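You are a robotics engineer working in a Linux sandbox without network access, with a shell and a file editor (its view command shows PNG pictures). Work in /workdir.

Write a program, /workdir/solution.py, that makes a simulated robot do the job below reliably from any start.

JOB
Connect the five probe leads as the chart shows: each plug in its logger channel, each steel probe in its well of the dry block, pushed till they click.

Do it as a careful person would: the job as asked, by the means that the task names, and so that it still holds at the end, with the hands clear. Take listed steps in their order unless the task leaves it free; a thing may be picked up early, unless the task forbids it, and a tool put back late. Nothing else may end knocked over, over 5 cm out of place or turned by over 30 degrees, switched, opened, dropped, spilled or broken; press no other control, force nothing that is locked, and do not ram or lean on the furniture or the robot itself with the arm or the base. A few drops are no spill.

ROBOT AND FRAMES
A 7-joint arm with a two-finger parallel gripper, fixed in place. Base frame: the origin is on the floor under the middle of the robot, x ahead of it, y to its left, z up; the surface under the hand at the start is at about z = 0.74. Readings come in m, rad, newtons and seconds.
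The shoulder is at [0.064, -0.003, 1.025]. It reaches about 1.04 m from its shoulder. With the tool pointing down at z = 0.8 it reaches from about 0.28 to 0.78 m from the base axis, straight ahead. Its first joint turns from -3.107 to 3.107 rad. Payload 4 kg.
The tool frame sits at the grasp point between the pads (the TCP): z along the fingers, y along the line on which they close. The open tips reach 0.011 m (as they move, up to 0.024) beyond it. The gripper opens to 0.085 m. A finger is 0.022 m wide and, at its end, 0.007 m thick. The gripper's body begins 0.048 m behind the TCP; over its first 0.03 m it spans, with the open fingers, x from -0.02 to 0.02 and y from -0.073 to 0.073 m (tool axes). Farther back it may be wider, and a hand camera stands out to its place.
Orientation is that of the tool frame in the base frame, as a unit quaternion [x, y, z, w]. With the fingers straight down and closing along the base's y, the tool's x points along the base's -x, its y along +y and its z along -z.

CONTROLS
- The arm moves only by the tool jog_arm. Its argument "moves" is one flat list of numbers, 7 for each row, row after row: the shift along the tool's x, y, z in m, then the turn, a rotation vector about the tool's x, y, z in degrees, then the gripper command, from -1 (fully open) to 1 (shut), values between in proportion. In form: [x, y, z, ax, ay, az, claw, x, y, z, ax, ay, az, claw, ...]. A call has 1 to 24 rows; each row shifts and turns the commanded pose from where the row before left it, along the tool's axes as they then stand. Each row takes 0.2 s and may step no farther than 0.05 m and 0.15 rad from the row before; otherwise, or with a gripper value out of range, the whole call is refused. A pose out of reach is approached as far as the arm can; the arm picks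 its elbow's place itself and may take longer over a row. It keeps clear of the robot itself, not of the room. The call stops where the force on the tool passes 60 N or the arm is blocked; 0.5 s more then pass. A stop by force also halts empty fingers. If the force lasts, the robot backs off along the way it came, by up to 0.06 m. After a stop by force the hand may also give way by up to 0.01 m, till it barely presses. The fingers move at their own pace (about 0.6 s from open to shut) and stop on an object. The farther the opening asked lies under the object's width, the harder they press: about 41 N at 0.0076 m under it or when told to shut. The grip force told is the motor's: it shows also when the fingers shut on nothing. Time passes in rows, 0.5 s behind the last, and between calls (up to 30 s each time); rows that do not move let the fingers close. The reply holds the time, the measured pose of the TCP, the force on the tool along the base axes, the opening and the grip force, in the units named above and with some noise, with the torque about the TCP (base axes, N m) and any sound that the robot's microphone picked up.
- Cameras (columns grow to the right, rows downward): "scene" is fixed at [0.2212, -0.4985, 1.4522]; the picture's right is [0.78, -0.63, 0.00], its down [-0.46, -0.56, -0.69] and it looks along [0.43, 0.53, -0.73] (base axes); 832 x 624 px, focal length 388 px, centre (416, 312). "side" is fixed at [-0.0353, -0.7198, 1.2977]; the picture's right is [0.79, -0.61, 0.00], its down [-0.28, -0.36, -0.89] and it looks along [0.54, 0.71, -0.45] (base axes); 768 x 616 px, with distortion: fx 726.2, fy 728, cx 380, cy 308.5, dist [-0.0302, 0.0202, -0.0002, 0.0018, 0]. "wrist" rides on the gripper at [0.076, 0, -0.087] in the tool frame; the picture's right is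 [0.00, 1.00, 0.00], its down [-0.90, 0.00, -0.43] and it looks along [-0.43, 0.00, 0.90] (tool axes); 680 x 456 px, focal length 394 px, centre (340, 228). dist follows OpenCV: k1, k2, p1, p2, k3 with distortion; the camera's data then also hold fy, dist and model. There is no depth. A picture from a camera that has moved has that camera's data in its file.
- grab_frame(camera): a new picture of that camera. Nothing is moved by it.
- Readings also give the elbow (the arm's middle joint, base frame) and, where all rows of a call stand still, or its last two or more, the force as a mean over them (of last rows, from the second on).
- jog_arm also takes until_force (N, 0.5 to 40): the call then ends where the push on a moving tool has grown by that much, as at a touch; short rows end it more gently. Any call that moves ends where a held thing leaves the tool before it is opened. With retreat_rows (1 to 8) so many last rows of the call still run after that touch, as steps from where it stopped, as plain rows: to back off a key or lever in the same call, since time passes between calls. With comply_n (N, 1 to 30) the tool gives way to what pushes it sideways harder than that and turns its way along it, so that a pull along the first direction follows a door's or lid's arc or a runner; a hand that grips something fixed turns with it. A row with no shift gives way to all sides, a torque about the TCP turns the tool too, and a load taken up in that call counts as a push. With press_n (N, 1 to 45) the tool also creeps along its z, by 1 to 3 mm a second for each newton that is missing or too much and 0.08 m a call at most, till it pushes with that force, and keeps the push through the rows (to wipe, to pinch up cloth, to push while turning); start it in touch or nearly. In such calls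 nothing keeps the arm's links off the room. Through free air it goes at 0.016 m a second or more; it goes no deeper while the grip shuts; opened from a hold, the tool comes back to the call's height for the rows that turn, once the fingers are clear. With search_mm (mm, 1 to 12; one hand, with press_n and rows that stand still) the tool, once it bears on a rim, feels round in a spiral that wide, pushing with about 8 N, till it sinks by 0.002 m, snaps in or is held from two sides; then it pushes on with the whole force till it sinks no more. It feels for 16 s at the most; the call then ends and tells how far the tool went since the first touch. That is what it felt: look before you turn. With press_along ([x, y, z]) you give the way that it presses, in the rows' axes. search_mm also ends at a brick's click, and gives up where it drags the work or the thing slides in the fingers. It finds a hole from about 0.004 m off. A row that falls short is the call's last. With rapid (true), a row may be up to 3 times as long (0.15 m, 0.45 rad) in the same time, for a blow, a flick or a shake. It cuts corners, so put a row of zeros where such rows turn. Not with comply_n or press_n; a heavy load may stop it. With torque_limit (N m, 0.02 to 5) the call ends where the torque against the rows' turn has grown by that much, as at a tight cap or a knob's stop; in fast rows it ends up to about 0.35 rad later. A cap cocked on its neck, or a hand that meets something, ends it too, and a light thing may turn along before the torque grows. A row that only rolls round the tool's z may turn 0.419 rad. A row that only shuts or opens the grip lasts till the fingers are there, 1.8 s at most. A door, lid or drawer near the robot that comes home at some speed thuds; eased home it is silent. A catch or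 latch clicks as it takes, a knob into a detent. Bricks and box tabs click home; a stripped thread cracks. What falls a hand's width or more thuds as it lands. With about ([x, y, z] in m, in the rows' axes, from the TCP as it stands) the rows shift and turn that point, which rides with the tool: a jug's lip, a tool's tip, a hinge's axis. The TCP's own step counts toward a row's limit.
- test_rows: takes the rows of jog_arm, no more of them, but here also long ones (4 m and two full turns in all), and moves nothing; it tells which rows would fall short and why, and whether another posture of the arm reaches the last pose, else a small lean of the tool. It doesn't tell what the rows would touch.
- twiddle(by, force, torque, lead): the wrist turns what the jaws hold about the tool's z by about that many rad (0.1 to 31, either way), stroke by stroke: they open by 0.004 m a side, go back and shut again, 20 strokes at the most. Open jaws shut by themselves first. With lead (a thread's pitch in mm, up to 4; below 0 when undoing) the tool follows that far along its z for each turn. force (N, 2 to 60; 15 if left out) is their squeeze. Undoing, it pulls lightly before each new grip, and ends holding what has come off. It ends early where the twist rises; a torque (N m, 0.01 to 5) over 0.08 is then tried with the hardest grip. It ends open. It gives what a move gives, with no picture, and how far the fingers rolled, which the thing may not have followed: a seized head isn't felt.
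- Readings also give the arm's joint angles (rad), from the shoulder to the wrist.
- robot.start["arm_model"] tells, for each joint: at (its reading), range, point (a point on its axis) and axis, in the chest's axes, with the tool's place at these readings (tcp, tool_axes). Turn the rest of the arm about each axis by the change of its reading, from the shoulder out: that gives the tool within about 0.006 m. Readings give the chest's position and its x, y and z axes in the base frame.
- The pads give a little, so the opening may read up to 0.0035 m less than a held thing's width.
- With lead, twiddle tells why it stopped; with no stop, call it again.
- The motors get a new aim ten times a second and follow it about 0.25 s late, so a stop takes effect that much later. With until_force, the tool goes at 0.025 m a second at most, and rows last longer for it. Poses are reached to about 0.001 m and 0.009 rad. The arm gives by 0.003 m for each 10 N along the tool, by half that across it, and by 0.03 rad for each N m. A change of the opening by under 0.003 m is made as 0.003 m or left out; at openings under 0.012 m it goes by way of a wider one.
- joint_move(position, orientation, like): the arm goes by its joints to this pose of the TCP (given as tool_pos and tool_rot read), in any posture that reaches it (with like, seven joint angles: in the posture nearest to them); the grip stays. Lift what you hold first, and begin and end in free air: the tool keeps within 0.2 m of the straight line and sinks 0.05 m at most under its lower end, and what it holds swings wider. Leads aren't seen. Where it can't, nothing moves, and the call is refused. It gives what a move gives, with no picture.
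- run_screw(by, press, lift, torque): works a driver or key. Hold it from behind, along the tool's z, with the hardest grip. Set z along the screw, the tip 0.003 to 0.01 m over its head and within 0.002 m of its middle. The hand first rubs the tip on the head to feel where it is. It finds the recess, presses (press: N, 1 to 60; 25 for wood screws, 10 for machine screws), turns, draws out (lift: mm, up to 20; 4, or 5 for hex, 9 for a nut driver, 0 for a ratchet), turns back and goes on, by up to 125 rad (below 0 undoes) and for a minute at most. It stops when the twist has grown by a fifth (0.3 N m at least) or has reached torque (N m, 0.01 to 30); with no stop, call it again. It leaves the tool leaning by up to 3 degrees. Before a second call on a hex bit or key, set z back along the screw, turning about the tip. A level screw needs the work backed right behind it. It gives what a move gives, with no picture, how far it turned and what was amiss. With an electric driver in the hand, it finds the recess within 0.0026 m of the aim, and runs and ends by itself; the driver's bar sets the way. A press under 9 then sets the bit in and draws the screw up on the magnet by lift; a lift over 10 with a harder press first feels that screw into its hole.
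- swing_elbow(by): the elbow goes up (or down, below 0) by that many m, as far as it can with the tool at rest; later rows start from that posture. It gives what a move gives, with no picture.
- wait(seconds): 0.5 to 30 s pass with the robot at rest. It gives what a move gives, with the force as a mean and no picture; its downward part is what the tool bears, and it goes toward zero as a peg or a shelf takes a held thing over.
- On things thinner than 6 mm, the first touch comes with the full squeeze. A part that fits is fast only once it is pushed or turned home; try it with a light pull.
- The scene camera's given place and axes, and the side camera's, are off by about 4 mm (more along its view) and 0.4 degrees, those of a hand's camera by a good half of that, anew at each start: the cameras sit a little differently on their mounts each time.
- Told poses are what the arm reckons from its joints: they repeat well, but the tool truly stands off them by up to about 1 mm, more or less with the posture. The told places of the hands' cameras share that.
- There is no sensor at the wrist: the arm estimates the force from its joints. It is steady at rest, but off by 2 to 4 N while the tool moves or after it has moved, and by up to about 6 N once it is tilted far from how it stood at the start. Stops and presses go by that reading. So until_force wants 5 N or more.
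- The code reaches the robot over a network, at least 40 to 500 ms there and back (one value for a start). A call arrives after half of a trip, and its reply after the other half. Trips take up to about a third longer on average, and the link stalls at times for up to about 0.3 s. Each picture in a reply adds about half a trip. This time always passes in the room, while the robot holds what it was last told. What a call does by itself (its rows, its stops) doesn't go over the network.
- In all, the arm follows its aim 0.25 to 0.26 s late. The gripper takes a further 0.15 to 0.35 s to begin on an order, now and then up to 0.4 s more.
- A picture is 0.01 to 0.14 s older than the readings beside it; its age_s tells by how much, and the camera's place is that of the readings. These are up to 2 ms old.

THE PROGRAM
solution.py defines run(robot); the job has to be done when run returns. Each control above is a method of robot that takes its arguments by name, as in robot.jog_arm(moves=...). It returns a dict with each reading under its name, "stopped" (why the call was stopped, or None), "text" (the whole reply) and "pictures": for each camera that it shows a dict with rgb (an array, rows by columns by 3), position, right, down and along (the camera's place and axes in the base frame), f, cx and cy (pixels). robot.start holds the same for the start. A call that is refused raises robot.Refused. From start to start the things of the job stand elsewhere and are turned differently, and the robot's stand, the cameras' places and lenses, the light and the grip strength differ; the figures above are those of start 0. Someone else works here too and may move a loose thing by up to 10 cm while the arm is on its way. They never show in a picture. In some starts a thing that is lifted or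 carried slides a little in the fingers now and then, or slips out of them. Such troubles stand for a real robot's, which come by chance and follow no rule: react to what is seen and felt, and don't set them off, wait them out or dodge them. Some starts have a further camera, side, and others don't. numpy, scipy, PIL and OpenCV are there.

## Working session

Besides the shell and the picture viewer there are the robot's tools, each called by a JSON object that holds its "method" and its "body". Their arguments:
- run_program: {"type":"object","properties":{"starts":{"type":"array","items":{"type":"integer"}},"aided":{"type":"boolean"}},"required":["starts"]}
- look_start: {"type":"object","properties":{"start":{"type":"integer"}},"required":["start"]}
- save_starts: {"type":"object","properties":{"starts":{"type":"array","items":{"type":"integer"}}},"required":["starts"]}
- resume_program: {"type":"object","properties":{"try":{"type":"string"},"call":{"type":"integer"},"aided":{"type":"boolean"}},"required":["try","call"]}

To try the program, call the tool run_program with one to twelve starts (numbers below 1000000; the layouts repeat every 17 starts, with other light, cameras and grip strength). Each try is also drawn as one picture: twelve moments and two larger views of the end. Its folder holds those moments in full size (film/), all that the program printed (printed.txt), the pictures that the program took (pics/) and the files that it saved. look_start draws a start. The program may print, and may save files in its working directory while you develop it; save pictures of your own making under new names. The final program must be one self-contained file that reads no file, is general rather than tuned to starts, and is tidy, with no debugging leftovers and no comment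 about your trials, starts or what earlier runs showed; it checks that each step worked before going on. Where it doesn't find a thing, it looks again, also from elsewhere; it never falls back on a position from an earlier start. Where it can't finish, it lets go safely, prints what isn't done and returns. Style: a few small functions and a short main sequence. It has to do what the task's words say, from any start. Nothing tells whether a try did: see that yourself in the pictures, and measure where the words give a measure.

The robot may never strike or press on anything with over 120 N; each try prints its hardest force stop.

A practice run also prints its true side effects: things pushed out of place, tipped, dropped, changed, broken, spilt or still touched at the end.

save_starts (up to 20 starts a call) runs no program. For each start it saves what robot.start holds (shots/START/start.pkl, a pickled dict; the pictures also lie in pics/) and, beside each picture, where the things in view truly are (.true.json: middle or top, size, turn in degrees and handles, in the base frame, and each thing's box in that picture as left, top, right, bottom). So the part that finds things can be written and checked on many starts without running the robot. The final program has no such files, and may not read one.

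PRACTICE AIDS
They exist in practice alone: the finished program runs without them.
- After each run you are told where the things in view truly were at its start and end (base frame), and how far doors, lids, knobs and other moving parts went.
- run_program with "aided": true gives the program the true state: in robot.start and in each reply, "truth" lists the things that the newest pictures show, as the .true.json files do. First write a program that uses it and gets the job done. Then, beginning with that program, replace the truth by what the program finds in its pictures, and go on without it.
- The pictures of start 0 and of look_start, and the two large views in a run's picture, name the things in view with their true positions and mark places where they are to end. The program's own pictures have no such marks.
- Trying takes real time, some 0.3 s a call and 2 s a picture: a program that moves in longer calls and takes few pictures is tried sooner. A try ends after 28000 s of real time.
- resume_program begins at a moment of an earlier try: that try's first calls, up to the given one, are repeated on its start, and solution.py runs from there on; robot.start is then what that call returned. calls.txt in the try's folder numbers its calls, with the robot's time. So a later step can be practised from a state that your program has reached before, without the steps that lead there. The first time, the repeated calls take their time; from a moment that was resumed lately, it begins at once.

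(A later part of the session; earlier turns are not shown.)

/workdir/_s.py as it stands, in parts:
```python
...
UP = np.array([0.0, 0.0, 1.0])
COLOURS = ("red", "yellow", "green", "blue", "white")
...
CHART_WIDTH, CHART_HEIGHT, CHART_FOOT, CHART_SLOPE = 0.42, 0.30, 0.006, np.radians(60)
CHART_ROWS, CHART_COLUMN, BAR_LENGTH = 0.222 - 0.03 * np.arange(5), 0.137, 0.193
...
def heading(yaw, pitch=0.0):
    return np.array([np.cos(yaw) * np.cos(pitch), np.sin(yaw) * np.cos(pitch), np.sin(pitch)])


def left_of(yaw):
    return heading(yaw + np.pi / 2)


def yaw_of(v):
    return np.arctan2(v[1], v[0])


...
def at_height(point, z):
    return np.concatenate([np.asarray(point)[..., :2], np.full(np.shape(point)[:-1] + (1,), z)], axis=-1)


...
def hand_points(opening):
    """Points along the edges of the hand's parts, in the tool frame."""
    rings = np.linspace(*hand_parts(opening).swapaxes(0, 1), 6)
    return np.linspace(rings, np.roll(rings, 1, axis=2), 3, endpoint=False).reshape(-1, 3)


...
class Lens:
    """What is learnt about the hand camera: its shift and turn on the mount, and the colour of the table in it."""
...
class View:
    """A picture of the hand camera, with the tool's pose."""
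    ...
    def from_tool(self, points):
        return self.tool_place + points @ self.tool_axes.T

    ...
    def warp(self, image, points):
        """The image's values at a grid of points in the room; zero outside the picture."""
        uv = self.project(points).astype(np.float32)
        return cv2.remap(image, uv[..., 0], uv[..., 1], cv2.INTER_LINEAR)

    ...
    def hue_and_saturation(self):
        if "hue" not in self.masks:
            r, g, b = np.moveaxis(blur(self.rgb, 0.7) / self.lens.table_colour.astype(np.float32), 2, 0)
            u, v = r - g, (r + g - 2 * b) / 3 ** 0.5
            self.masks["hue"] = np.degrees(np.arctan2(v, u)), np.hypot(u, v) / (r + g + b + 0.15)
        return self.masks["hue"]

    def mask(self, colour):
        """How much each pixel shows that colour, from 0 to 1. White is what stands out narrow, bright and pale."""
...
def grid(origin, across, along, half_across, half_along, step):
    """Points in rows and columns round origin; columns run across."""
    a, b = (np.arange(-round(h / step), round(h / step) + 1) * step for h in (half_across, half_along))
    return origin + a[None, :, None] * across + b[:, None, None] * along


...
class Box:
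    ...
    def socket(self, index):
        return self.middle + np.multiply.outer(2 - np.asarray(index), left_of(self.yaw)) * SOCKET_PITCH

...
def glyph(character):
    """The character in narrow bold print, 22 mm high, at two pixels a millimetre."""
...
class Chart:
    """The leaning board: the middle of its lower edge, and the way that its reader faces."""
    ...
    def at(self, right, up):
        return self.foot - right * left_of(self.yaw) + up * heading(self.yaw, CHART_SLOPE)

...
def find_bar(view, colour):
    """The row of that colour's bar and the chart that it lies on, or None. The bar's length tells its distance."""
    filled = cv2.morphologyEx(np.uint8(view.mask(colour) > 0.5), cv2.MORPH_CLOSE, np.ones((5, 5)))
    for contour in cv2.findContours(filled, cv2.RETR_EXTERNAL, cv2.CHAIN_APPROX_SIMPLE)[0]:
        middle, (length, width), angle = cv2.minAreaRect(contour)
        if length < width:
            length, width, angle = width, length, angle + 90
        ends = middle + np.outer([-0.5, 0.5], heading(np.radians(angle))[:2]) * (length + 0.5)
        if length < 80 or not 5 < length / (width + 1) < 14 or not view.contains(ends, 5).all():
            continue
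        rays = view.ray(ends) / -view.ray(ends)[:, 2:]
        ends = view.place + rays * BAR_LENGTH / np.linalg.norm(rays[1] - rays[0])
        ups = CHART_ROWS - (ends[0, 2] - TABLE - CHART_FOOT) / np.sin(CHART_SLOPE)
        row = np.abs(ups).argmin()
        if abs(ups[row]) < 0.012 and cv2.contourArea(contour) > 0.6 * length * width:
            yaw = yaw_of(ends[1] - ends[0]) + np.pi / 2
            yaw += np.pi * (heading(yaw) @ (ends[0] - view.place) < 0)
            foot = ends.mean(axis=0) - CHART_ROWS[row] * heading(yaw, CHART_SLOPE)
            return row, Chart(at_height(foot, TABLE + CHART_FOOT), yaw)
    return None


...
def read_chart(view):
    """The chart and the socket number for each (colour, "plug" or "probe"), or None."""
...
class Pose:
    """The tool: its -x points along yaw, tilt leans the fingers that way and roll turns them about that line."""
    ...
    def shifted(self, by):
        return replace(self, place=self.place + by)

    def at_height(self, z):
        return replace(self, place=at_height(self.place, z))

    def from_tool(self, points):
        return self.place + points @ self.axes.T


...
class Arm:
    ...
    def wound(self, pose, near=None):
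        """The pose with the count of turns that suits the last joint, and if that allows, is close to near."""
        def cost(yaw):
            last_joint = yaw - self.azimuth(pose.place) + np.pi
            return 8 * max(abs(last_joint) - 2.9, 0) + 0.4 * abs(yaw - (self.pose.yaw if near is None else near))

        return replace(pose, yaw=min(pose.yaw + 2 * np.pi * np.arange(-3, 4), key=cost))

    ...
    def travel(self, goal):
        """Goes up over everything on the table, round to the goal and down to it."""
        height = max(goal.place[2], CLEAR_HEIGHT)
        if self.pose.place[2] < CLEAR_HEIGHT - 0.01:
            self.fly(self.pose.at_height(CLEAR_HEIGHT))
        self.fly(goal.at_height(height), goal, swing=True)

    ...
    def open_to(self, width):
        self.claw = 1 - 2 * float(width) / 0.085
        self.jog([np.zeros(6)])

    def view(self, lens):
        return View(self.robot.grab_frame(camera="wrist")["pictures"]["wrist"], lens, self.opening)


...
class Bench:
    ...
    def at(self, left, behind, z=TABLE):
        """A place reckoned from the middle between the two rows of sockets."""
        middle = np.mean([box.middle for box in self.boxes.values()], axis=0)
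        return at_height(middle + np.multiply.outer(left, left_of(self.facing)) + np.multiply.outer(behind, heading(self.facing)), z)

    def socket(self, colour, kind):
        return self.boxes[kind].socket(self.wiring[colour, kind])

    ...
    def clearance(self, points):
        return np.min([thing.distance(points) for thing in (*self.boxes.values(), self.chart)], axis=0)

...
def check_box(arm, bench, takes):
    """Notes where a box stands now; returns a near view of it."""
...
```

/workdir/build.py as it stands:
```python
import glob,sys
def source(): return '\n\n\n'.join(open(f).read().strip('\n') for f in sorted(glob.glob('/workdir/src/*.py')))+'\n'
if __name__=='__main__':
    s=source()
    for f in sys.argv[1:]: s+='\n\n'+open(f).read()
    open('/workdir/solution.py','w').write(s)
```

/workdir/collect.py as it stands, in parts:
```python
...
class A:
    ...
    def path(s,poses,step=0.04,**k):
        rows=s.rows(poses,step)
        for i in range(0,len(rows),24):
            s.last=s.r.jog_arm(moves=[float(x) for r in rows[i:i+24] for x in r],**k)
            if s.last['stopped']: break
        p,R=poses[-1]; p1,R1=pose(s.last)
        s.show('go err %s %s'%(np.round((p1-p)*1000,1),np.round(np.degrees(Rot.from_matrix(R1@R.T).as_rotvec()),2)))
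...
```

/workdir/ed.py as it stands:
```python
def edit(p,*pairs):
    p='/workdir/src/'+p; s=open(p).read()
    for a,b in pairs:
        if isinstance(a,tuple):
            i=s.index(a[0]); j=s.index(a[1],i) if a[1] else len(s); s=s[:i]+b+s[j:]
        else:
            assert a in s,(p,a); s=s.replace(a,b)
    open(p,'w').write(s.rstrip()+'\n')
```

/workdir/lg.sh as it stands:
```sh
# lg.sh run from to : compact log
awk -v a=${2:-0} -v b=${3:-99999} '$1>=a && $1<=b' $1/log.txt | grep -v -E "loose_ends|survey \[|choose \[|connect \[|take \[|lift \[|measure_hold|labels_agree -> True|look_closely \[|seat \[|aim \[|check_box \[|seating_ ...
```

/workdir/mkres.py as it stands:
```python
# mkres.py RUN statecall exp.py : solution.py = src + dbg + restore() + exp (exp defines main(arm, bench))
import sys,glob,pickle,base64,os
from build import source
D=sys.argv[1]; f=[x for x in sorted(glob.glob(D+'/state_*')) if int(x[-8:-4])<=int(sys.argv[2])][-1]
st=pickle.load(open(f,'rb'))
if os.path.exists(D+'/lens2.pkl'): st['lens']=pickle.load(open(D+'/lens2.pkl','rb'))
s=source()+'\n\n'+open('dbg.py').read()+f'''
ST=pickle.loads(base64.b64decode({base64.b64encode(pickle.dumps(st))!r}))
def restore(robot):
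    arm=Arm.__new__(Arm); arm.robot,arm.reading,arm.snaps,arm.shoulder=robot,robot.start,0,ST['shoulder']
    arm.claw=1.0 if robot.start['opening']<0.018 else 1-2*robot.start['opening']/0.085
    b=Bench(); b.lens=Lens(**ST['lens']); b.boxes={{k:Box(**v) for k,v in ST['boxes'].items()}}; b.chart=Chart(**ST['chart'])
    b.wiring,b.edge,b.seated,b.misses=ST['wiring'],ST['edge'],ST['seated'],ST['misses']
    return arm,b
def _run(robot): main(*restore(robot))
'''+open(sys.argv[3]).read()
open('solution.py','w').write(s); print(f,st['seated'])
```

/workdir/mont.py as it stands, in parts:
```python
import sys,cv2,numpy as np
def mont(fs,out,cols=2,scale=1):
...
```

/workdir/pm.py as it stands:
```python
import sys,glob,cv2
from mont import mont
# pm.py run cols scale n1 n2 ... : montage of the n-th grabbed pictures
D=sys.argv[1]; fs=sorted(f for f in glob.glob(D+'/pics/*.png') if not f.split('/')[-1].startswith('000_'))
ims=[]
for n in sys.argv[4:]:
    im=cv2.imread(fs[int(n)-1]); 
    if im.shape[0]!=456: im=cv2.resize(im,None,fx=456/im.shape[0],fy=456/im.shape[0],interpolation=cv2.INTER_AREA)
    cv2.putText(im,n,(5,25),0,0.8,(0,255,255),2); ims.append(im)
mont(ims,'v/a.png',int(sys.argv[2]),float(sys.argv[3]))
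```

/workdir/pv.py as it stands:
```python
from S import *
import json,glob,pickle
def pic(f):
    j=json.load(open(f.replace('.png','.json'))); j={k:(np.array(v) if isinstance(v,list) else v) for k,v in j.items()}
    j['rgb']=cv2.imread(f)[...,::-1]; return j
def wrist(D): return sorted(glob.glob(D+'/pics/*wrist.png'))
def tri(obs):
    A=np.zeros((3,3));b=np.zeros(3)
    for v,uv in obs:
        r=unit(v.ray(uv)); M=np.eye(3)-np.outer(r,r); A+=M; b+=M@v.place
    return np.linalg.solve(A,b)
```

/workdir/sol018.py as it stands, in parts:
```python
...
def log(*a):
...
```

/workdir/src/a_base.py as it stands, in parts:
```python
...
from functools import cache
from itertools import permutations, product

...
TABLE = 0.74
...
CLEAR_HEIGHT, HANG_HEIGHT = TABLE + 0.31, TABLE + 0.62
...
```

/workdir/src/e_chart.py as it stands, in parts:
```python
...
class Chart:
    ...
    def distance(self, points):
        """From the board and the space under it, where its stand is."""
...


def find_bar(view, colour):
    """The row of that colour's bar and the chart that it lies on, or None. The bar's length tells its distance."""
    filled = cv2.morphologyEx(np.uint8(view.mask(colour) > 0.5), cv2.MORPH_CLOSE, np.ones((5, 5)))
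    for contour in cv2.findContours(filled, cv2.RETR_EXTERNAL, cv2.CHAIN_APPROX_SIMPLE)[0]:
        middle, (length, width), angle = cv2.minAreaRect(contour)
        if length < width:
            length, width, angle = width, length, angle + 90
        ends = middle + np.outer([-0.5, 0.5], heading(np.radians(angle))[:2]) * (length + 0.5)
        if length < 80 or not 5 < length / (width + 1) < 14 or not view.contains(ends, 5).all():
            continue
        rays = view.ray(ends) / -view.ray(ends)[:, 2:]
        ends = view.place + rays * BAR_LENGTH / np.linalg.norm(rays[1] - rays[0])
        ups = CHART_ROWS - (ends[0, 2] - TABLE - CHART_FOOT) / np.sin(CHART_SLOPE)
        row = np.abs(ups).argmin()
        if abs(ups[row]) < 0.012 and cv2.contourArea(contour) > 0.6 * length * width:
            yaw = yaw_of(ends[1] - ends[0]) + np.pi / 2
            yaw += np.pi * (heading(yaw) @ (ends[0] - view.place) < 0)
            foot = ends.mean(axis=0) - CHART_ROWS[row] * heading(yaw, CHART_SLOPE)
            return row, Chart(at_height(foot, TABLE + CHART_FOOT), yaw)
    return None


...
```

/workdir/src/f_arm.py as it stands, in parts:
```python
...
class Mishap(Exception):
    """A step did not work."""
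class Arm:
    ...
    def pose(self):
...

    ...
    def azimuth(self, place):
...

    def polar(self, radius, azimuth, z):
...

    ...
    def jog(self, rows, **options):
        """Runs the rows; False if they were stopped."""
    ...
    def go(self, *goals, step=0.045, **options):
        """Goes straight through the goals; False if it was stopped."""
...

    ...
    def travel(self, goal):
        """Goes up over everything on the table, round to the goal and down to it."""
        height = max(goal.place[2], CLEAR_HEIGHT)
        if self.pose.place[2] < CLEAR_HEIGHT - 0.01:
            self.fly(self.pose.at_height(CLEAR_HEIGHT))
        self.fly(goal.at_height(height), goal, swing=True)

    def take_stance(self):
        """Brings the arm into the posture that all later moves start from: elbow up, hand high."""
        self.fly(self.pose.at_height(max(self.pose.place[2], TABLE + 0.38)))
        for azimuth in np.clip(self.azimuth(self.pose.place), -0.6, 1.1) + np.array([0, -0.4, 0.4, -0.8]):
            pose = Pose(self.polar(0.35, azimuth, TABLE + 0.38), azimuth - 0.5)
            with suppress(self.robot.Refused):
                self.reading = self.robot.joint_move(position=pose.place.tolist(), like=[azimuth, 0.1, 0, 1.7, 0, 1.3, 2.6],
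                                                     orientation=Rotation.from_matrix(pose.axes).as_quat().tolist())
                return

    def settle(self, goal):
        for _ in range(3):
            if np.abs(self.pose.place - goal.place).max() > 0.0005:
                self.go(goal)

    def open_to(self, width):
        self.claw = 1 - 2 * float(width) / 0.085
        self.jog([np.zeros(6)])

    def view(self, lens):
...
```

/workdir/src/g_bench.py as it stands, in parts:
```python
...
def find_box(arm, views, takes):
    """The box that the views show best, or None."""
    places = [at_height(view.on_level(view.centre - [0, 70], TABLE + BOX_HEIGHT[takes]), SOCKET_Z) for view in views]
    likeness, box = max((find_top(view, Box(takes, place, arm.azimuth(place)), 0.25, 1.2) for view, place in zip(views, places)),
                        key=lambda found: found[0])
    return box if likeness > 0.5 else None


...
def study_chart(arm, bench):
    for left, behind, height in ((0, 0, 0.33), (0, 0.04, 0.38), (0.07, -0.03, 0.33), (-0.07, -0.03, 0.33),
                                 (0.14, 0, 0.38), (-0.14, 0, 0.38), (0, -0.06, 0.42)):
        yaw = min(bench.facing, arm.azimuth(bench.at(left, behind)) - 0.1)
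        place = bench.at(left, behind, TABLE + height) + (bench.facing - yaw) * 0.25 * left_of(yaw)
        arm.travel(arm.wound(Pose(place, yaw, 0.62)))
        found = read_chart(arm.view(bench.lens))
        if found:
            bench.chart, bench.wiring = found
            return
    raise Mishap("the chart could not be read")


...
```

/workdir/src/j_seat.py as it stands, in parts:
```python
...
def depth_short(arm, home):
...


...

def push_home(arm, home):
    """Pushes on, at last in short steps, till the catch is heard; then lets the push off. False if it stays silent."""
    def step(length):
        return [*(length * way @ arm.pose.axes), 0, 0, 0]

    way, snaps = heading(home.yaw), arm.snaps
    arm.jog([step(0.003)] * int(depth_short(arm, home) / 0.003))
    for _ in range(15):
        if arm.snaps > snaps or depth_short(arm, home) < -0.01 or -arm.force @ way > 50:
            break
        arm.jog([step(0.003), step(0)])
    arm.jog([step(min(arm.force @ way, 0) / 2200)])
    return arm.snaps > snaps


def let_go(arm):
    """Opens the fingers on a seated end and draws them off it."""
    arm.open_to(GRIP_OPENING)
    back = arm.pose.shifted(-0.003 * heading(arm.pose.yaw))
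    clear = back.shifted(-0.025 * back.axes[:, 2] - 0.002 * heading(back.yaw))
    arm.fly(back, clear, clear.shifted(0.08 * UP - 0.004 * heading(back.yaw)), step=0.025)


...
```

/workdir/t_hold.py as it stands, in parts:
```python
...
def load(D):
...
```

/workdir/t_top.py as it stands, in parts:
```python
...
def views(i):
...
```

View /workdir/v/a.png

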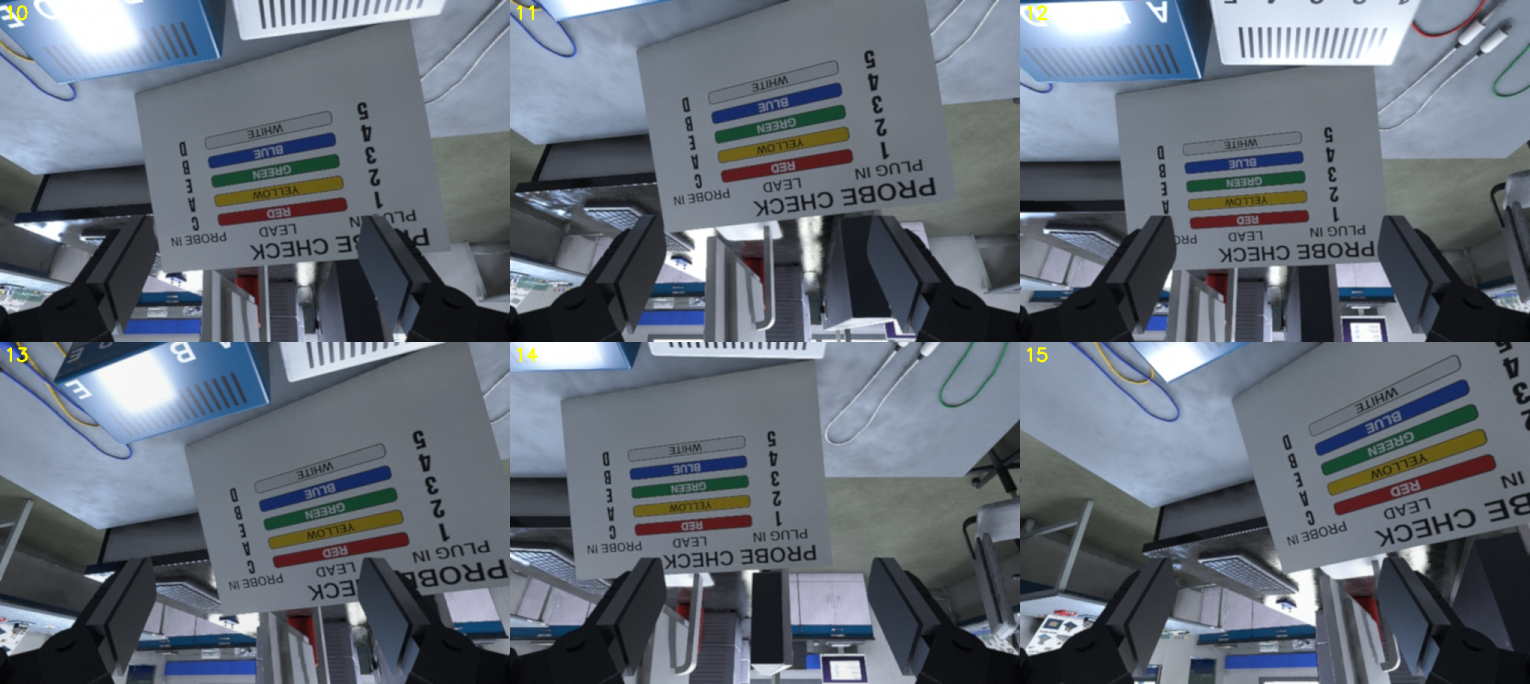

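```bash
cd /workdir; cat > t_chart.py <<'E'
from t_hold import *
from mont import mont
def chart_views(D):
    V=pickle.load(open(D+'/views.pkl','rb')); fs=sorted(f for f in glob.glob(D+'/pics/*.png') if '/000_' not in f)
    m=re.search(r'Lens\(mount=array\((\[.*?\])\), table_colour=array\((\[.*?\])',open(D+'/log.txt').read())
    if not m: return []
    lens=Lens(np.array(eval(m.group(1))),np.array(eval(m.group(2))))
    return [(v['n'],View(pic(fs[v['n']-1]),lens,v['opening'])) for v in V if 'study_chart' in v['stack']]
if __name__=='__main__':
  ims=[]
  for n,w in chart_views('runs/018_start12'):
    bars=[find_bar(w,c) for c in COLOURS[:4]]
    print(n,[b and (int(b[0]),b[1].foot[:2].round(3),round(b[1].yaw,2)) for b in bars])
    ims.append(np.uint8(np.stack([w.mask('blue'),w.mask('green'),np.maximum(w.mask('red'),w.mask('yellow'))],axis=2)*255))
  mont(ims[:6],'v/a.png',3,0.6)
E
python3 t_chart.py | sed -E 's/array//g; s/np.float64//g'
```

```text
10 [(0, ([0.556, 0.466]), (0.95)), (1, ([0.556, 0.466]), (0.95)), None, (3, ([0.558, 0.465]), (0.97))]
11 [(0, ([0.557, 0.464]), (0.97)), (1, ([0.557, 0.463]), (0.97)), None, (3, ([0.557, 0.465]), (0.95))]
12 [(0, ([0.557, 0.464]), (0.97)), (1, ([0.557, 0.466]), (0.95)), None, (3, ([0.559, 0.465]), (0.97))]
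13 [(0, ([0.555, 0.467]), (0.94)), (1, ([0.558, 0.462]), (0.99)), None, (3, ([0.558, 0.465]), (0.97))]
14 [(0, ([0.557, 0.465]), (0.96)), (1, ([0.558, 0.465]), (0.96)), None, (3, ([0.56 , 0.466]), (0.96))]
15 [(0, ([0.56 , 0.462]), (0.99)), (1, ([0.555, 0.466]), (0.94)), (2, ([0.56 , 0.465]), (0.98)), (3, ([0.557, 0.465]), (0.96))]
16 [(0, ([0.558, 0.464]), (0.97)), (1, ([0.557, 0.465]), (0.96)), None, None]
```

```bash
cd /workdir; python3 - <<'E'
from ed import edit
edit('e_chart.py',("np.uint8(view.mask(colour) > 0.5), cv2.MORPH_CLOSE, np.ones((5, 5)))","np.uint8(view.mask(colour) > 0.5), cv2.MORPH_CLOSE, np.ones((5, 25)))"))
E
cat > t_chart2.py <<'E'
from t_chart import *
import _s
def scores(view,chart,right,characters):
    S=[]
    for up in CHART_ROWS:
        points = grid(chart.at(right, up), -left_of(chart.yaw), -heading(chart.yaw, CHART_SLOPE), 0.017, 0.017, 0.0005)
        if not view.warp(view.clear_of_fingers, points[12:-12, 12:-12]).all(): return 'hidden'
        S.append([cv2.matchTemplate(-view.warp(view.grey, points), glyph(c), cv2.TM_CCOEFF_NORMED).max() for c in characters])
    r=sorted((np.array(S)[range(5), order].sum(), order) for order in permutations(range(5)))
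    return '%s %.2f +%.2f'%(''.join(characters[i] for i in r[-1][1]),r[-1][0],r[-1][0]-r[-2][0])
for D in sorted(glob.glob('runs/01[78]_start*')):
  for n,w in chart_views(D):
    bars=[find_bar(w,c) for c in COLOURS[:4]]; cs=[b[1] for b in bars if b]
    chart = Chart(np.mean([c.foot for c in cs], axis=0), yaw_of(sum(heading(c.yaw) for c in cs)))
    print(D[5:],n,len(cs),scores(w,chart,-CHART_COLUMN,'12345'),scores(w,chart,CHART_COLUMN,'ABCDE'),bool(read_chart(w)))
E
python3 t_chart2.py | sed 's/_start/ /' | paste - -
```

```text
017 0 10 4 12345 4.24 +0.24 hidden False	017 0 11 4 12345 4.24 +0.24 CAEBD 4.41 +0.10 True
017 1 10 4 hidden CAEBD 4.55 +0.08 False	017 1 11 4 12345 4.32 +0.23 CAEBD 4.56 +0.10 True
017 10 10 4 12345 4.23 +0.23 CAEBD 4.49 +0.10 True	017 13 13 4 12345 4.10 +0.23 hidden False
017 13 14 4 12345 4.10 +0.23 CAEBD 4.38 +0.09 True	017 2 10 4 hidden CAEBD 4.62 +0.12 False
017 2 11 4 12345 4.44 +0.23 CAEBD 4.63 +0.12 True	017 3 10 4 hidden CAEBD 4.59 +0.08 False
017 3 11 4 12345 4.41 +0.23 CAEBD 4.60 +0.12 True	017 4 10 4 12345 4.37 +0.24 CAEBD 4.60 +0.10 True
017 5 10 4 12345 4.32 +0.23 hidden False	Traceback (most recent call last):
  File "/workdir/t_chart2.py", line 12, in <module>
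    for n,w in chart_views(D):
               ~~~~~~~~~~~^^^
  File "/workdir/t_chart.py", line 4, in chart_views
    V=pickle.load(open(D+'/views.pkl','rb')); fs=sorted(f for f in glob.glob(D+'/pics/*.png') if '/000_' not in f)
                  ~~~~^^^^^^^^^^^^^^^^^^^^^
FileNotFoundError: [Errno 2] No such file or directory: 'runs/017_start7/views.pkl'
```

```bash
cd /workdir; sed -i "s#sorted(glob.glob('runs/01\[78\]_start\*'))#sorted(glob.glob('runs/018_start*'))#" t_chart2.py; python3 t_chart2.py | sed 's/018_start//' | paste - -; W=190 bash lg.sh runs/018_start13 330 520 | grep -v -E "^ *[0-9]+ [0-9.]+ \. \[|view [0-9]|long_pin|SWIVEL|enter|line_up|aim ->" | head -60
```

```text
0 10 4 12345 4.24 +0.22 hidden False	0 11 4 12345 4.22 +0.23 CAEBD 4.42 +0.10 True
1 10 4 hidden CAEBD 4.54 +0.10 False	1 11 4 12345 4.33 +0.23 CAEBD 4.55 +0.10 True
11 10 4 12345 4.13 +0.23 CAEBD 4.35 +0.10 True	12 10 3 hidden CAEBD 4.63 +0.11 False
12 11 3 12345 4.49 +0.24 CAEBD 4.63 +0.10 False	12 12 4 12345 4.52 +0.22 hidden False
12 13 3 12345 4.49 +0.24 CAEBD 4.64 +0.09 False	12 14 3 12345 4.53 +0.24 CAEBD 4.62 +0.10 False
12 15 4 hidden CAEBD 4.66 +0.11 False	12 16 3 12345 4.55 +0.24 CAEBD 4.59 +0.10 False
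13 10 4 12345 4.11 +0.24 CAEBD 4.35 +0.09 True	14 10 4 hidden CAEBD 4.48 +0.12 False
14 11 4 12345 4.22 +0.23 CAEBD 4.50 +0.10 True	15 10 4 hidden CAEBD 4.56 +0.10 False
15 11 4 12345 4.33 +0.23 CAEBD 4.59 +0.11 True	16 10 4 12345 4.34 +0.23 hidden False
16 11 4 12345 4.33 +0.23 CAEBD 4.57 +0.10 True	3 10 4 hidden CAEBD 4.62 +0.11 False
3 11 4 12345 4.41 +0.24 CAEBD 4.60 +0.10 True	6 10 4 12345 4.26 +0.24 CAEBD 4.54 +0.11 True
7 10 4 hidden CAEBD 4.50 +0.09 False	7 11 4 12345 4.27 +0.22 CAEBD 4.50 +0.11 True
9 10 4 hidden CAEBD 4.55 +0.11 False	9 11 4 12345 4.34 +0.23 CAEBD 4.54 +0.11 True
 333 674.2 push_home -> True
 338 681.4 connect -> [red [ 0.3517 -0.4949 0.74 ]]
 341 686.7 OPT red [(-7.8, 1, 1536)]
 341 686.7 choose -> [G(E(red [ 0.3309 -0.4966] y5.52 q1536) P([ 0.3253 -0.4913 0.7663] y-7.05 t0.14 r0.00) direct=True c0.00) [ 0.4696 -0.2373 0.782 ]]
 345 692.9 look_closely -> G(E(red [ 0.3314 -0.4967] y5.52 q2643) P([ 0.3259 -0.4913 0.7663] y-7.05 t0.14 r0.00) direct=True c0.00)
 351 705.7 take -> G(E(red [ 0.3314 -0.4967] y5.52 q2643) P([ 0.326 -0.4909 0.7665] y-7.05 t0.14 r0.00) direct=True c0.00)
 352 707.2 TRUE plug tip true-est [-2.5 0.4 -0.2] pitch true 0.0 est -0.0 dyaw -0.1
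 352 707.2 lift -> H(red plug [-0.0199 -0. 0.0225] t0.142)
 352 707.2 carry_tethered [ [ 0.4696 -0.2373 0.782 ] P([0.3682 0.0502 0.9166] y-6.23 t0.14 r0.00)]
 355 718.9 scene 86 seat
 359 725.1 TRUE plug tip true-est [-1.4 0.5 -0.5] pitch true 5.0 est 5.4 dyaw -8.8
 366 734.8 push_home -> True
 380 758.5 . jog_arm [0.3897, -0.2767, 1.0505] [-0.1, -1.0, -0.5] ['out of reach, approached as far as the arm can: row 6 (row 6: joint 1 at its end (1 is at the shoulder); short by 0.031 m 
 382 760.1 . jog_arm [0.3906, -0.2773, 1.0508] [-0.3, -1.2, -0.8] ['out of reach, approached as far as the arm can: row 1 (row 1: joint 1 at its end (1 is at the shoulder); short by 0.035 m 
 383 760.1 OPT yellow [(12.2, 0, 1655), (13.7, 0, 1364)]
 383 760.1 OPT white [(10.1, 1, 1712), (9.9, 1, 919)]
 383 760.1 choose -> [G(E(white [0.3451 0.1867] y2.49 q919) P([0.3512 0.1821 0.7663] y-3.79 t0.14 r0.00) direct=True c0.00) [0.3671 0.2192 0.747 ]]
 387 771.6 look_closely -> G(E(white [0.3421 0.187 ] y2.50 q1683) P([0.3483 0.1824 0.7663] y-3.78 t0.14 r0.00) direct=True c0.00)
 390 780.5 take -> G(E(white [0.3421 0.187 ] y2.50 q1683) P([0.3485 0.1834 0.7662] y-3.78 t0.14 r-0.01) direct=True c0.00)
 397 786.9 TRUE probe tip true-est [-2.4 -0.1 -0.3] pitch true 0.0 est -0.1 dyaw -0.5
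 397 786.9 lift -> H(white probe [-0.0194 0. 0.0221] t0.139)
 397 786.9 landing_spot -> [ 0.3588 -0.4642 0.74 ]
 397 786.9 carry_hanging [ H(white probe [-0.0194 0. 0.0221] t0.139) [0.3671 0.2192 0.747 ] [ 0.3588 -0.4642 0.74 ]]
 400 803.0 . jog_arm [0.5363, -0.1543, 1.3599] [0.1, -0.6, 1.1] ['out of reach, approached as far as the arm can: row 20 (row 20: joint 1, 6 at its end (1 is at the shoulder); short by 0.008
 401 804.0 . jog_arm [0.5352, -0.1601, 1.3582] [0.0, -0.6, 1.1] ['out of reach, approached as far as the arm can: row 1 (row 1: joint 1, 6 at its end (1 is at the shoulder); short by 0.008 m
 402 805.2 . jog_arm [0.5298, -0.1709, 1.3509] [-1.0, -0.1, 0.8] ['out of reach, approached as far as the arm can: row 2 (row 2: joint 1, 6 at its end (1 is at the shoulder); short by 0.015 
 403 809.9 . jog_arm [0.4131, -0.2645, 0.9233] [-1.6, 0.5, 2.3] ['out of reach, approached as far as the arm can: row 19 (row 19: joint 1 at its end (1 is at the shoulder); short by 0.008 m 
 404 809.9 scene 99 seat
 406 812.0 . jog_arm [0.4134, -0.2659, 0.9235] [-0.7, -0.5, 1.7] ['out of reach, approached as far as the arm can: row 1 (row 1: joint 1 at its end (1 is at the shoulder); short by 0.028 m a
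 407 813.1 . jog_arm [0.4146, -0.2656, 0.9193] [-0.7, -0.8, 1.5] ['out of reach, approached as far as the arm can: row 1 (row 1: joint 1 at its end (1 is at the shoulder); short by 0.006 m a
 408 813.1 TRUE probe tip true-est [-1.9 0.8 -0.5] pitch true 0.0 est 0.4 dyaw 0.3
 422 833.2 push_home -> False
 423 835.7 . jog_arm [0.4503, -0.2681, 0.8637] [0.6, -1.7, 4.4] ['out of reach, approached as far as the arm can: row 8 (row 8: joint 1 at its end (1 is at the shoulder); short by 0.006 m an
 424 836.9 . jog_arm [0.4501, -0.2683, 0.8635] [-1.4, -0.1, 10.3] ['out of reach, approached as far as the arm can: row 2 (row 2: joint 1 at its end (1 is at the shoulder); short by 0.006 m 
 424 836.9 !! seat the white probe did not click into its socket
 424 836.9 set_down [ G(E(white [0.3421 0.187 ] y2.50 q1683) P([0.3485 0.1834 0.7662] y-3.78 t0.14 r-0.01) direct=True c0.00) [ 0.3588 -0.4642 0.74 ]]
 424 836.9 carry_tethered [ [ 0.3588 -0.4642 0.74 ] P([ 0.435 -0.4256 0.9082] y-5.82 t0.14 r-0.01)]
 425 838.7 . jog_arm [0.4508, -0.2744, 0.9491] [-1.5, -1.8, 1.6] ['out of reach, approached as far as the arm can: row 4 (row 4: joint 1 at its end (1 is at the shoulder); short by 0.017 m a
 426 839.7 . jog_arm [0.452, -0.2748, 0.9492] [-1.1, -2.1, 1.5] ['out of reach, approached as far as the arm can: row 1 (row 1: joint 1 at its end (1 is at the shoulder); short by 0.009 m an
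 427 841.1 set_down -> [ 0.435 -0.4256 0.74 ]
 427 841.1 !! connect the white probe did not click into its socket
 437 857.6 . jog_arm [0.4827, -0.2529, 1.0499] [-1.2, -1.0, 2.1] ['out of reach, approached as far as the arm can: row 1 (row 1: joint 1 at its end (1 is at the shoulder); short by 0.014 m a
 439 859.1 . jog_arm [0.4834, -0.2539, 1.0501] [-0.5, -0.5, 2.6] ['out of reach, approached as far as the arm can: row 1 (row 1: joint 1 at its end (1 is at the shoulder); short by 0.034 m a
 446 867.7 OPT yellow [(18.9, 0, 933), (13.2, 0, 680)]
 446 867.7 OPT white [(15.4, 1, 5791), (32.3, 1, 4849)]
 446 867.7 choose -> [G(E(yellow [ 0.3901 -0.3283] y3.52 q681) P([ 0.3869 -0.3312 0.7664] y-5.91 t0.00 r0.08) direct=False c3.97) [ 0.3815 -0.2975 0.747 ]]
 448 876.5 . jog_arm [0.4657, -0.2376, 1.0502] [0.6, 0.3, 2.3] ['out of reach, approached as far as the arm can: row 13 (row 13: joint 1 at its end (1 is at the shoulder); short by 0.011 m a
 449 876.5 !! look_closely an end of the yellow lead cannot be taken where it was seen
 449 876.5 !! take an end of the yellow lead cannot be taken where it was seen
 449 876.5 !! connect an end of the yellow lead cannot be taken where it was seen
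 458 893.0 . jog_arm [0.4819, -0.2528, 1.0492] [-1.9, -0.5, 1.6] ['out of reach, approached as far as the arm can: row 1 (row 1: joint 1 at its end (1 is at the shoulder); short by 0.016 m a
 460 894.6 . jog_arm [0.4816, -0.2526, 1.0499] [-1.4, -0.4, 2.1] ['out of reach, approached as far as the arm can: row 1 (row 1: joint 1 at its end (1 is at the shoulder); short by 0.034 m a
 467 903.1 OPT yellow [(19.8, 0, 687), (15.6, 0, 648)]
 467 903.1 OPT white [(15.3, 1, 5942), (31.8, 1, 3006)]
 467 903.1 choose -> [G(E(white [ 0.4188 -0.2754] y5.62 q5942) P([ 0.4088 -0.2675 0.7663] y-0.66 t0.14 r0.00) direct=True c6.45) [ 0.4466 -0.2693 0.747 ]]
 470 915.7 . jog_arm [0.4288, -0.2423, 1.0508] [-0.9, -0.2, 0.1] ['out of reach, approached as far as the arm can: row 9 (row 9: joint 1, 7 at its end (1 is at the shoulder); short by 0.004 
 471 915.7 look_closely -> G(E(white [ 0.4183 -0.2785] y5.63 q2097) P([ 0.4081 -0.2708 0.7663] y-0.65 t0.14 r0.00) direct=True c15.53)
 472 918.1 . jog_arm [0.4275, -0.2415, 1.0412] [-0.1, -0.1, 0.6] ['out of reach, approached as far as the arm can: row 2 (row 2: joint 1, 7 at its end (1 is at the shoulder); short by 0.01 m
 473 919.6 . jog_arm [0.4265, -0.241, 1.0319] [0.0, -0.6, 0.6] ['out of reach, approached as far as the arm can: row 2 (row 2: joint 1, 7 at its end (1 is at the shoulder); short by 0.01 m a
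 474 920.6 . jog_arm [0.4258, -0.2399, 1.0223] [-1.7, -0.8, 1.5] ['out of reach, approached as far as the arm can: row 1 (row 1: joint 1, 7 at its end (1 is at the shoulder); short by 0.032 
```

```bash
cd /workdir; python3 - <<'E'
import re,glob,numpy as np
for D in sorted(glob.glob('runs/018_start*')):
    L=open(D+'/log.txt').read().split('\n')
    oor=[int(l.split()[0]) for l in L if 'out of reach' in l]
    q=[(int(l.split()[0]),float(l.split()[-2])) for l in L if 'q3,7' in l]
    runs=[];on=None
    for c,v in q:
        if abs(v)>1.5 and on is None: on=c
        if abs(v)<1.0 and on is not None: runs.append((on,c)); on=None
    print(D[-7:],'short',len(oor),oor[:3],'flipped',runs,on)
E
grep -E "SWIVEL" runs/018_start13/log.txt | cut -c1-130 | head -12; python3 - <<'E'
import sys; sys.path.insert(0,'/workdir')
from t_chart import *
from mont import mont
ims=[]
for n,w in chart_views('runs/018_start12')[:2]:
    m=w.mask('green'); ims+=[np.uint8(w.rgb[100:330,220:520,::-1]),np.uint8(np.repeat(m[100:330,220:520,None],3,2)*255)]
    h,s=w.hue_and_saturation(); ys,xs=np.where(m>0.3); print(np.percentile(h[ys,xs],[5,50,95]),np.percentile(s[ys,xs],[5,50,95]))
mont(ims,'v/a.png',4,1.2)
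E
```

```text
_start0 short 0 [] flipped [(63, 112), (800, 804), (827, 831), (859, 863)] 867
_start1 short 0 [] flipped [] None
start11 short 0 [] flipped [] None
start12 short 0 [] flipped [] None
start13 short 58 [380, 382, 400] flipped [] 356
start14 short 0 [] flipped [] None
start15 short 7 [119, 146, 147] flipped [(63, 124), (128, 186)] None
start16 short 0 [] flipped [] None
_start3 short 0 [] flipped [] None
_start6 short 0 [] flipped [] None
_start7 short 0 [] flipped [] None
_start9 short 0 [] flipped [(395, 403), (426, 452)] None
   3   20.4  . SWIVEL [0.284, 0.159, -1.007, 1.525, 0.138, 1.531, 2.546] [0.2024, 0.3125, 1.1196]
  91  212.5  . SWIVEL [-0.696, 0.347, -0.89, 1.777, 0.295, 1.162, 2.433] [0.4353, -0.0083, 0.9882]
 104  234.1   . SWIVEL [-0.49, 0.176, -1.297, 1.787, 0.173, 1.314, 2.519] [0.3096, 0.1911, 1.0507]
 106  236.7   . SWIVEL [-0.005, 0.613, -0.993, 1.258, 0.508, 1.518, 2.325] [0.4858, 0.2435, 1.0503]
 201  424.1   . SWIVEL [0.297, 0.11, 0.826, 1.936, -0.227, 1.058, -2.079] [0.3952, -0.1198, 1.0022]
 354  718.9   . SWIVEL [-1.923, -0.332, -1.777, 2.217, -0.508, 0.778, -2.625] [0.3669, 0.0503, 0.9164]
 358  725.1   . SWIVEL [-2.344, -0.581, -2.29, 2.337, -1.082, 0.478, -2.159] [0.3827, 0.0706, 0.8011]
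 369  740.1   . SWIVEL [-1.815, -0.419, -1.529, 1.749, -0.442, 1.379, -2.733] [0.4007, 0.0727, 1.0493]
 370  742.0   . SWIVEL [-2.316, -0.469, -1.852, 1.773, -0.473, 1.265, -2.176] [0.4351, -0.0076, 0.9901]
 378  755.2   . SWIVEL [-2.236, -0.175, -1.534, 1.829, -0.185, 1.321, -2.416] [0.3296, -0.1322, 1.0505]
 385  770.3    . SWIVEL [-1.936, -0.433, -2.032, 1.911, -0.518, 1.194, -0.525] [0.3502, 0.1818, 0.9454]
 400  803.0   . SWIVEL [-3.067, -0.496, -1.452, 0.56, -1.218, 2.053, -1.456] [0.5363, -0.1543, 1.3599]
[167.1519 171.615  172.8669] [0.1268 0.2952 0.3123]
[166.7979 171.6126 173.0849] [0.1286 0.2952 0.3116]
```

View /workdir/v/a.png

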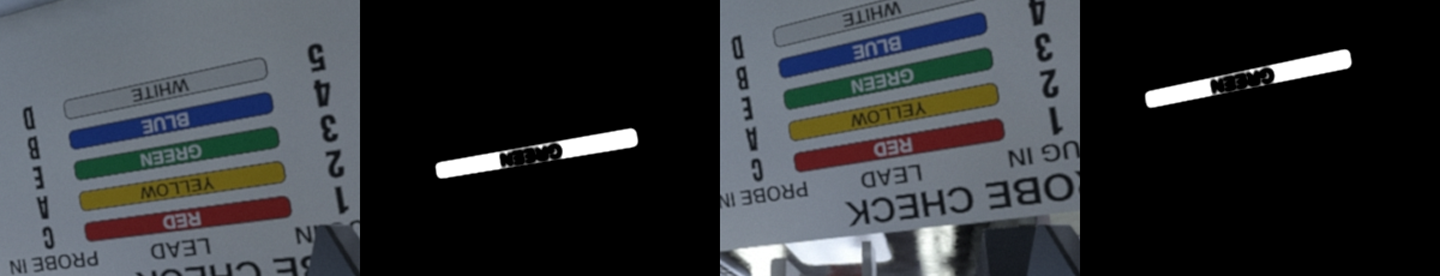

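```bash
cd /workdir; python3 - <<'E'
from ed import edit
edit('a_base.py',("from itertools import permutations, product","from itertools import combinations, permutations, product"))
edit('e_chart.py',(("    filled = cv2.morphologyEx","        if length < width:"),'''    pieces = cv2.findContours(np.uint8(view.mask(colour) > 0.5), cv2.RETR_EXTERNAL, cv2.CHAIN_APPROX_SIMPLE)[0]
    pieces = [piece for piece in pieces if cv2.contourArea(piece) > 100]
    for parts in [*combinations(pieces, 2), *combinations(pieces, 1)]:
        middle, (length, width), angle = cv2.minAreaRect(np.vstack(parts))
'''),("cv2.contourArea(contour) > 0.6 * length * width","sum(map(cv2.contourArea, parts)) > 0.5 * length * width"),
("The bar's length tells its distance.\"\"\"","\n\n    The word on the bar may cut it in two. The bar's length tells its distance.\n    \"\"\""),("or None. \n","or None.\n"))
edit('g_bench.py',("((0, 0, 0.33), (0, 0.04, 0.38), (0.07, -0.03, 0.33), (-0.07, -0.03, 0.33),\n                                 (0.14, 0, 0.38), (-0.14, 0, 0.38), (0, -0.06, 0.42))",
 "((0, 0.04, 0.38), (0.07, 0.02, 0.38), (-0.07, 0.02, 0.38), (0, 0, 0.33),\n                                 (0.14, 0, 0.38), (-0.14, 0, 0.38), (0, -0.06, 0.42), (0, 0.08, 0.42))"))
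edit('f_arm.py',('''        """Goes up over everything on the table, round to the goal and down to it."""
        height = max(goal.place[2], CLEAR_HEIGHT)
''','''        """With an empty hand: goes up over everything on the table, round to the goal and down to it."""
        height = max(goal.place[2], CLEAR_HEIGHT)
        if abs(self.reading["joint angles"][0] - self.azimuth(self.pose.place)) > 1.5:
            self.take_stance()
'''),("self.polar(0.35, azimuth, TABLE + 0.38)","self.polar(0.38, azimuth, TABLE + 0.38)"),("[azimuth, 0.1, 0, 1.7, 0, 1.3, 2.6]","[azimuth, 0.2, 0, 1.6, 0, 1.3, 2.6]"),
(("    def settle","    def open_to"),'''    def settle(self, goal):
        """Corrects the last small miss of the goal."""
        for _ in range(3):
            if np.abs(self.pose.place - goal.place).max() > 0.0005:
                self.go(goal)
        if np.abs(self.pose.place - goal.place).max() > 0.002 or np.abs(self.pose.axes - goal.axes).max() > 0.03:
            raise Mishap("the arm fell short of its goal")

'''))
edit('j_seat.py',(("def push_home","def let_go"),'''def shove(arm, home, length, at_rest):
    """A step along the socket that also gives way to any force across it and keeps the tool straight, lest the pin bind."""
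    way, axes, force = heading(home.yaw), arm.pose.axes, arm.force - at_rest
    shift = length * way + 0.0003 * (force - (force @ way) * way)
    arm.jog([[*shift @ axes, *0.6 * Rotation.from_matrix(axes.T @ home.axes).as_rotvec(degrees=True)], np.zeros(6)])


def push_home(arm, home):
    """Pushes on till the catch is heard, then lets the push off. False if it stays silent."""
    way, snaps, at_rest = heading(home.yaw), arm.snaps, arm.force
    for _ in range(25):
        if arm.snaps > snaps or depth_short(arm, home) < -0.007 or -arm.force @ way > 50:
            break
        shove(arm, home, 0.004, at_rest)
    for _ in range(2):
        shove(arm, home, (arm.force - at_rest) @ way / 2500, at_rest)
    return arm.snaps > snaps


def draw_out(arm, home, length):
    """Draws the pin back out of the socket, unless that takes a pull that would move the box."""
    way, at_rest = heading(home.yaw), arm.force
    for _ in range(25):
        if depth_short(arm, home) > length + 0.003:
            return True
        if arm.force @ way > 22:
            break
        shove(arm, home, -0.004, at_rest)
    shove(arm, home, (arm.force - at_rest) @ way / 2500, at_rest)
    return False


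'''))
E
python3 t_chart2.py | awk '{print $NF,$3}' | sort | uniq -c; W=120 bash lg.sh runs/018_start6 100 122 | grep -v " \. "
```

```text
     11 False 4
     15 True 4
 102 193.9 enter -> True
 106 197.8 push_home -> True
 111 204.6 view 29 P([0.4214 0.3292 0.9893] y0.34 t-0.01 r0.00) q3,7 -0.419 2.571
 115 211.6 view 30 P([0.2889 0.5451 1.0483] y0.76 t-0.00 r-0.00) q3,7 -0.483 2.567
 117 214.4 view 31 P([0.1738 0.4039 1.0499] y0.87 t-0.00 r-0.00) q3,7 -0.621 2.524
 119 217.2 view 32 P([0.37 0.1589 1.0494] y0.05 t-0.00 r0.01) q3,7 -0.265 2.697
 121 220.3 view 33 P([ 0.604 -0.0641 1.0505] y-0.54 t0.01 r-0.00) q3,7 0.002 2.723
```

```bash
cd /workdir; cat > exp/e4.py <<'E'
def main(arm,bench):
    check_box(arm,bench,'probe'); box=bench.boxes['probe']; way=heading(box.yaw); socket=box.socket(1)
    def look():
        arm.travel(arm.wound(Pose(at_height(socket-0.05*way,TABLE+0.17),box.yaw,0.1))); arm.view(bench.lens)
    look()
    for opening,low in ((0.0,0.02),(0.0,0.003)):
        arm.open_to(opening)
        pose=arm.wound(Pose(np.zeros(3),box.yaw,0.2)); pts=pose.from_tool(hand_points(opening))
        pose=pose.shifted(at_height(socket-0.02*way,TABLE+low-pts[:,2].min()))
        log('room',bench.clearance(pose.from_tool(hand_points(opening))).min())
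        arm.travel(pose.shifted(0.12*UP)); log(arm.go(pose,step=0.01,until_force=8)); arm.view(bench.lens)
        log(arm.go(pose.shifted(-0.08*way),step=0.01,until_force=8)); arm.view(bench.lens)
        arm.go(arm.pose.shifted(0.12*UP)); arm.open_to(0.085); look()
E
python3 mkres.py runs/018_start6 112 exp/e4.py
```

```text
runs/018_start6/state_0079.pkl {('yellow', 'probe')}
```

{"method": "resume_program", "body": {"try": "018_start6", "call": 111}}

```text
start 6: the program ran to its end; ended at 263 s after 31 calls; force stops 0; side effects: none; picture: runs/022_start6/film.png
truly, at the start (base frame, m): red lead middle [0.349, 0.428, 0.743]; red plug middle [0.272, 0.346, 0.747], turned -63.0 degrees; red probe middle [0.277, 0.303, 0.747], turned -63.0 degrees; yellow lead middle [0.704, 0.061, 0.743]; yellow plug middle [0.595, -0.012, 0.747], turned -48.0 degrees; yellow probe middle [0.61, -0.052, 0.747], turned -48.0 degrees; green lead middle [0.355, 0.631, 0.744]; green plug middle [0.222, 0.628, 0.747], turned -82.0 degrees; green probe middle [0.218, 0.588, 0.747], turned -78.0 degrees; blue lead middle [0.914, 0.072, 0.743]; blue plug middle [0.788, 0.036, 0.747], turned -65.0 degrees; blue probe middle [0.791, -0.007, 0.747], turned -65.0 degrees; white lead middle [0.312, 0.547, 0.743]; white plug middle [0.204, 0.472, 0.747], turned -44.0 degrees; white probe middle [0.222, 0.433, 0.747], turned -44.0 degrees
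truly, at the end (base frame, m): red lead middle [0.349, 0.428, 0.743]; red plug middle [0.272, 0.346, 0.747], turned -63.0 degrees; red probe middle [0.277, 0.303, 0.747], turned -63.0 degrees; yellow lead middle [0.404, 0.198, 0.769]; yellow plug middle [0.381, 0.346, 0.782], turned -45.0 degrees; yellow probe middle [0.468, 0.185, 0.782], turned 126.0 degrees; green lead middle [0.355, 0.631, 0.744]; green plug middle [0.222, 0.628, 0.747], turned -82.0 degrees; green probe middle [0.218, 0.588, 0.747], turned -78.0 degrees; blue lead middle [0.914, 0.072, 0.743]; blue plug middle [0.788, 0.036, 0.747], turned -65.0 degrees; blue probe middle [0.791, -0.007, 0.747], turned -65.0 degrees; white lead middle [0.312, 0.547, 0.743]; white plug middle [0.204, 0.472, 0.747], turned -44.0 degrees; white probe middle [0.222, 0.433, 0.747], turned -44.0 degrees; dry block middle [0.557, 0.151, 0.791], turned -54.0 degrees
 calls 31 pics 8 t 262.7 real 67 cpu 2
```

```bash
cd /workdir; ls runs/022_start6/pics/*png | wc -l; grep -v view runs/022_start6/log.txt | cut -c1-150; python3 pm.py runs/022_start6 4 0.58 2 3 4 5 6 7 8 9
```

```text
9
   0    0.0 check_box [  probe]
   8  222.0 room 0.0033787084051010788
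  11  230.5 True
  13  234.6 True
  20  243.3 room 0.0033787084051010788
  23  252.1 True
  25  256.2 True
```

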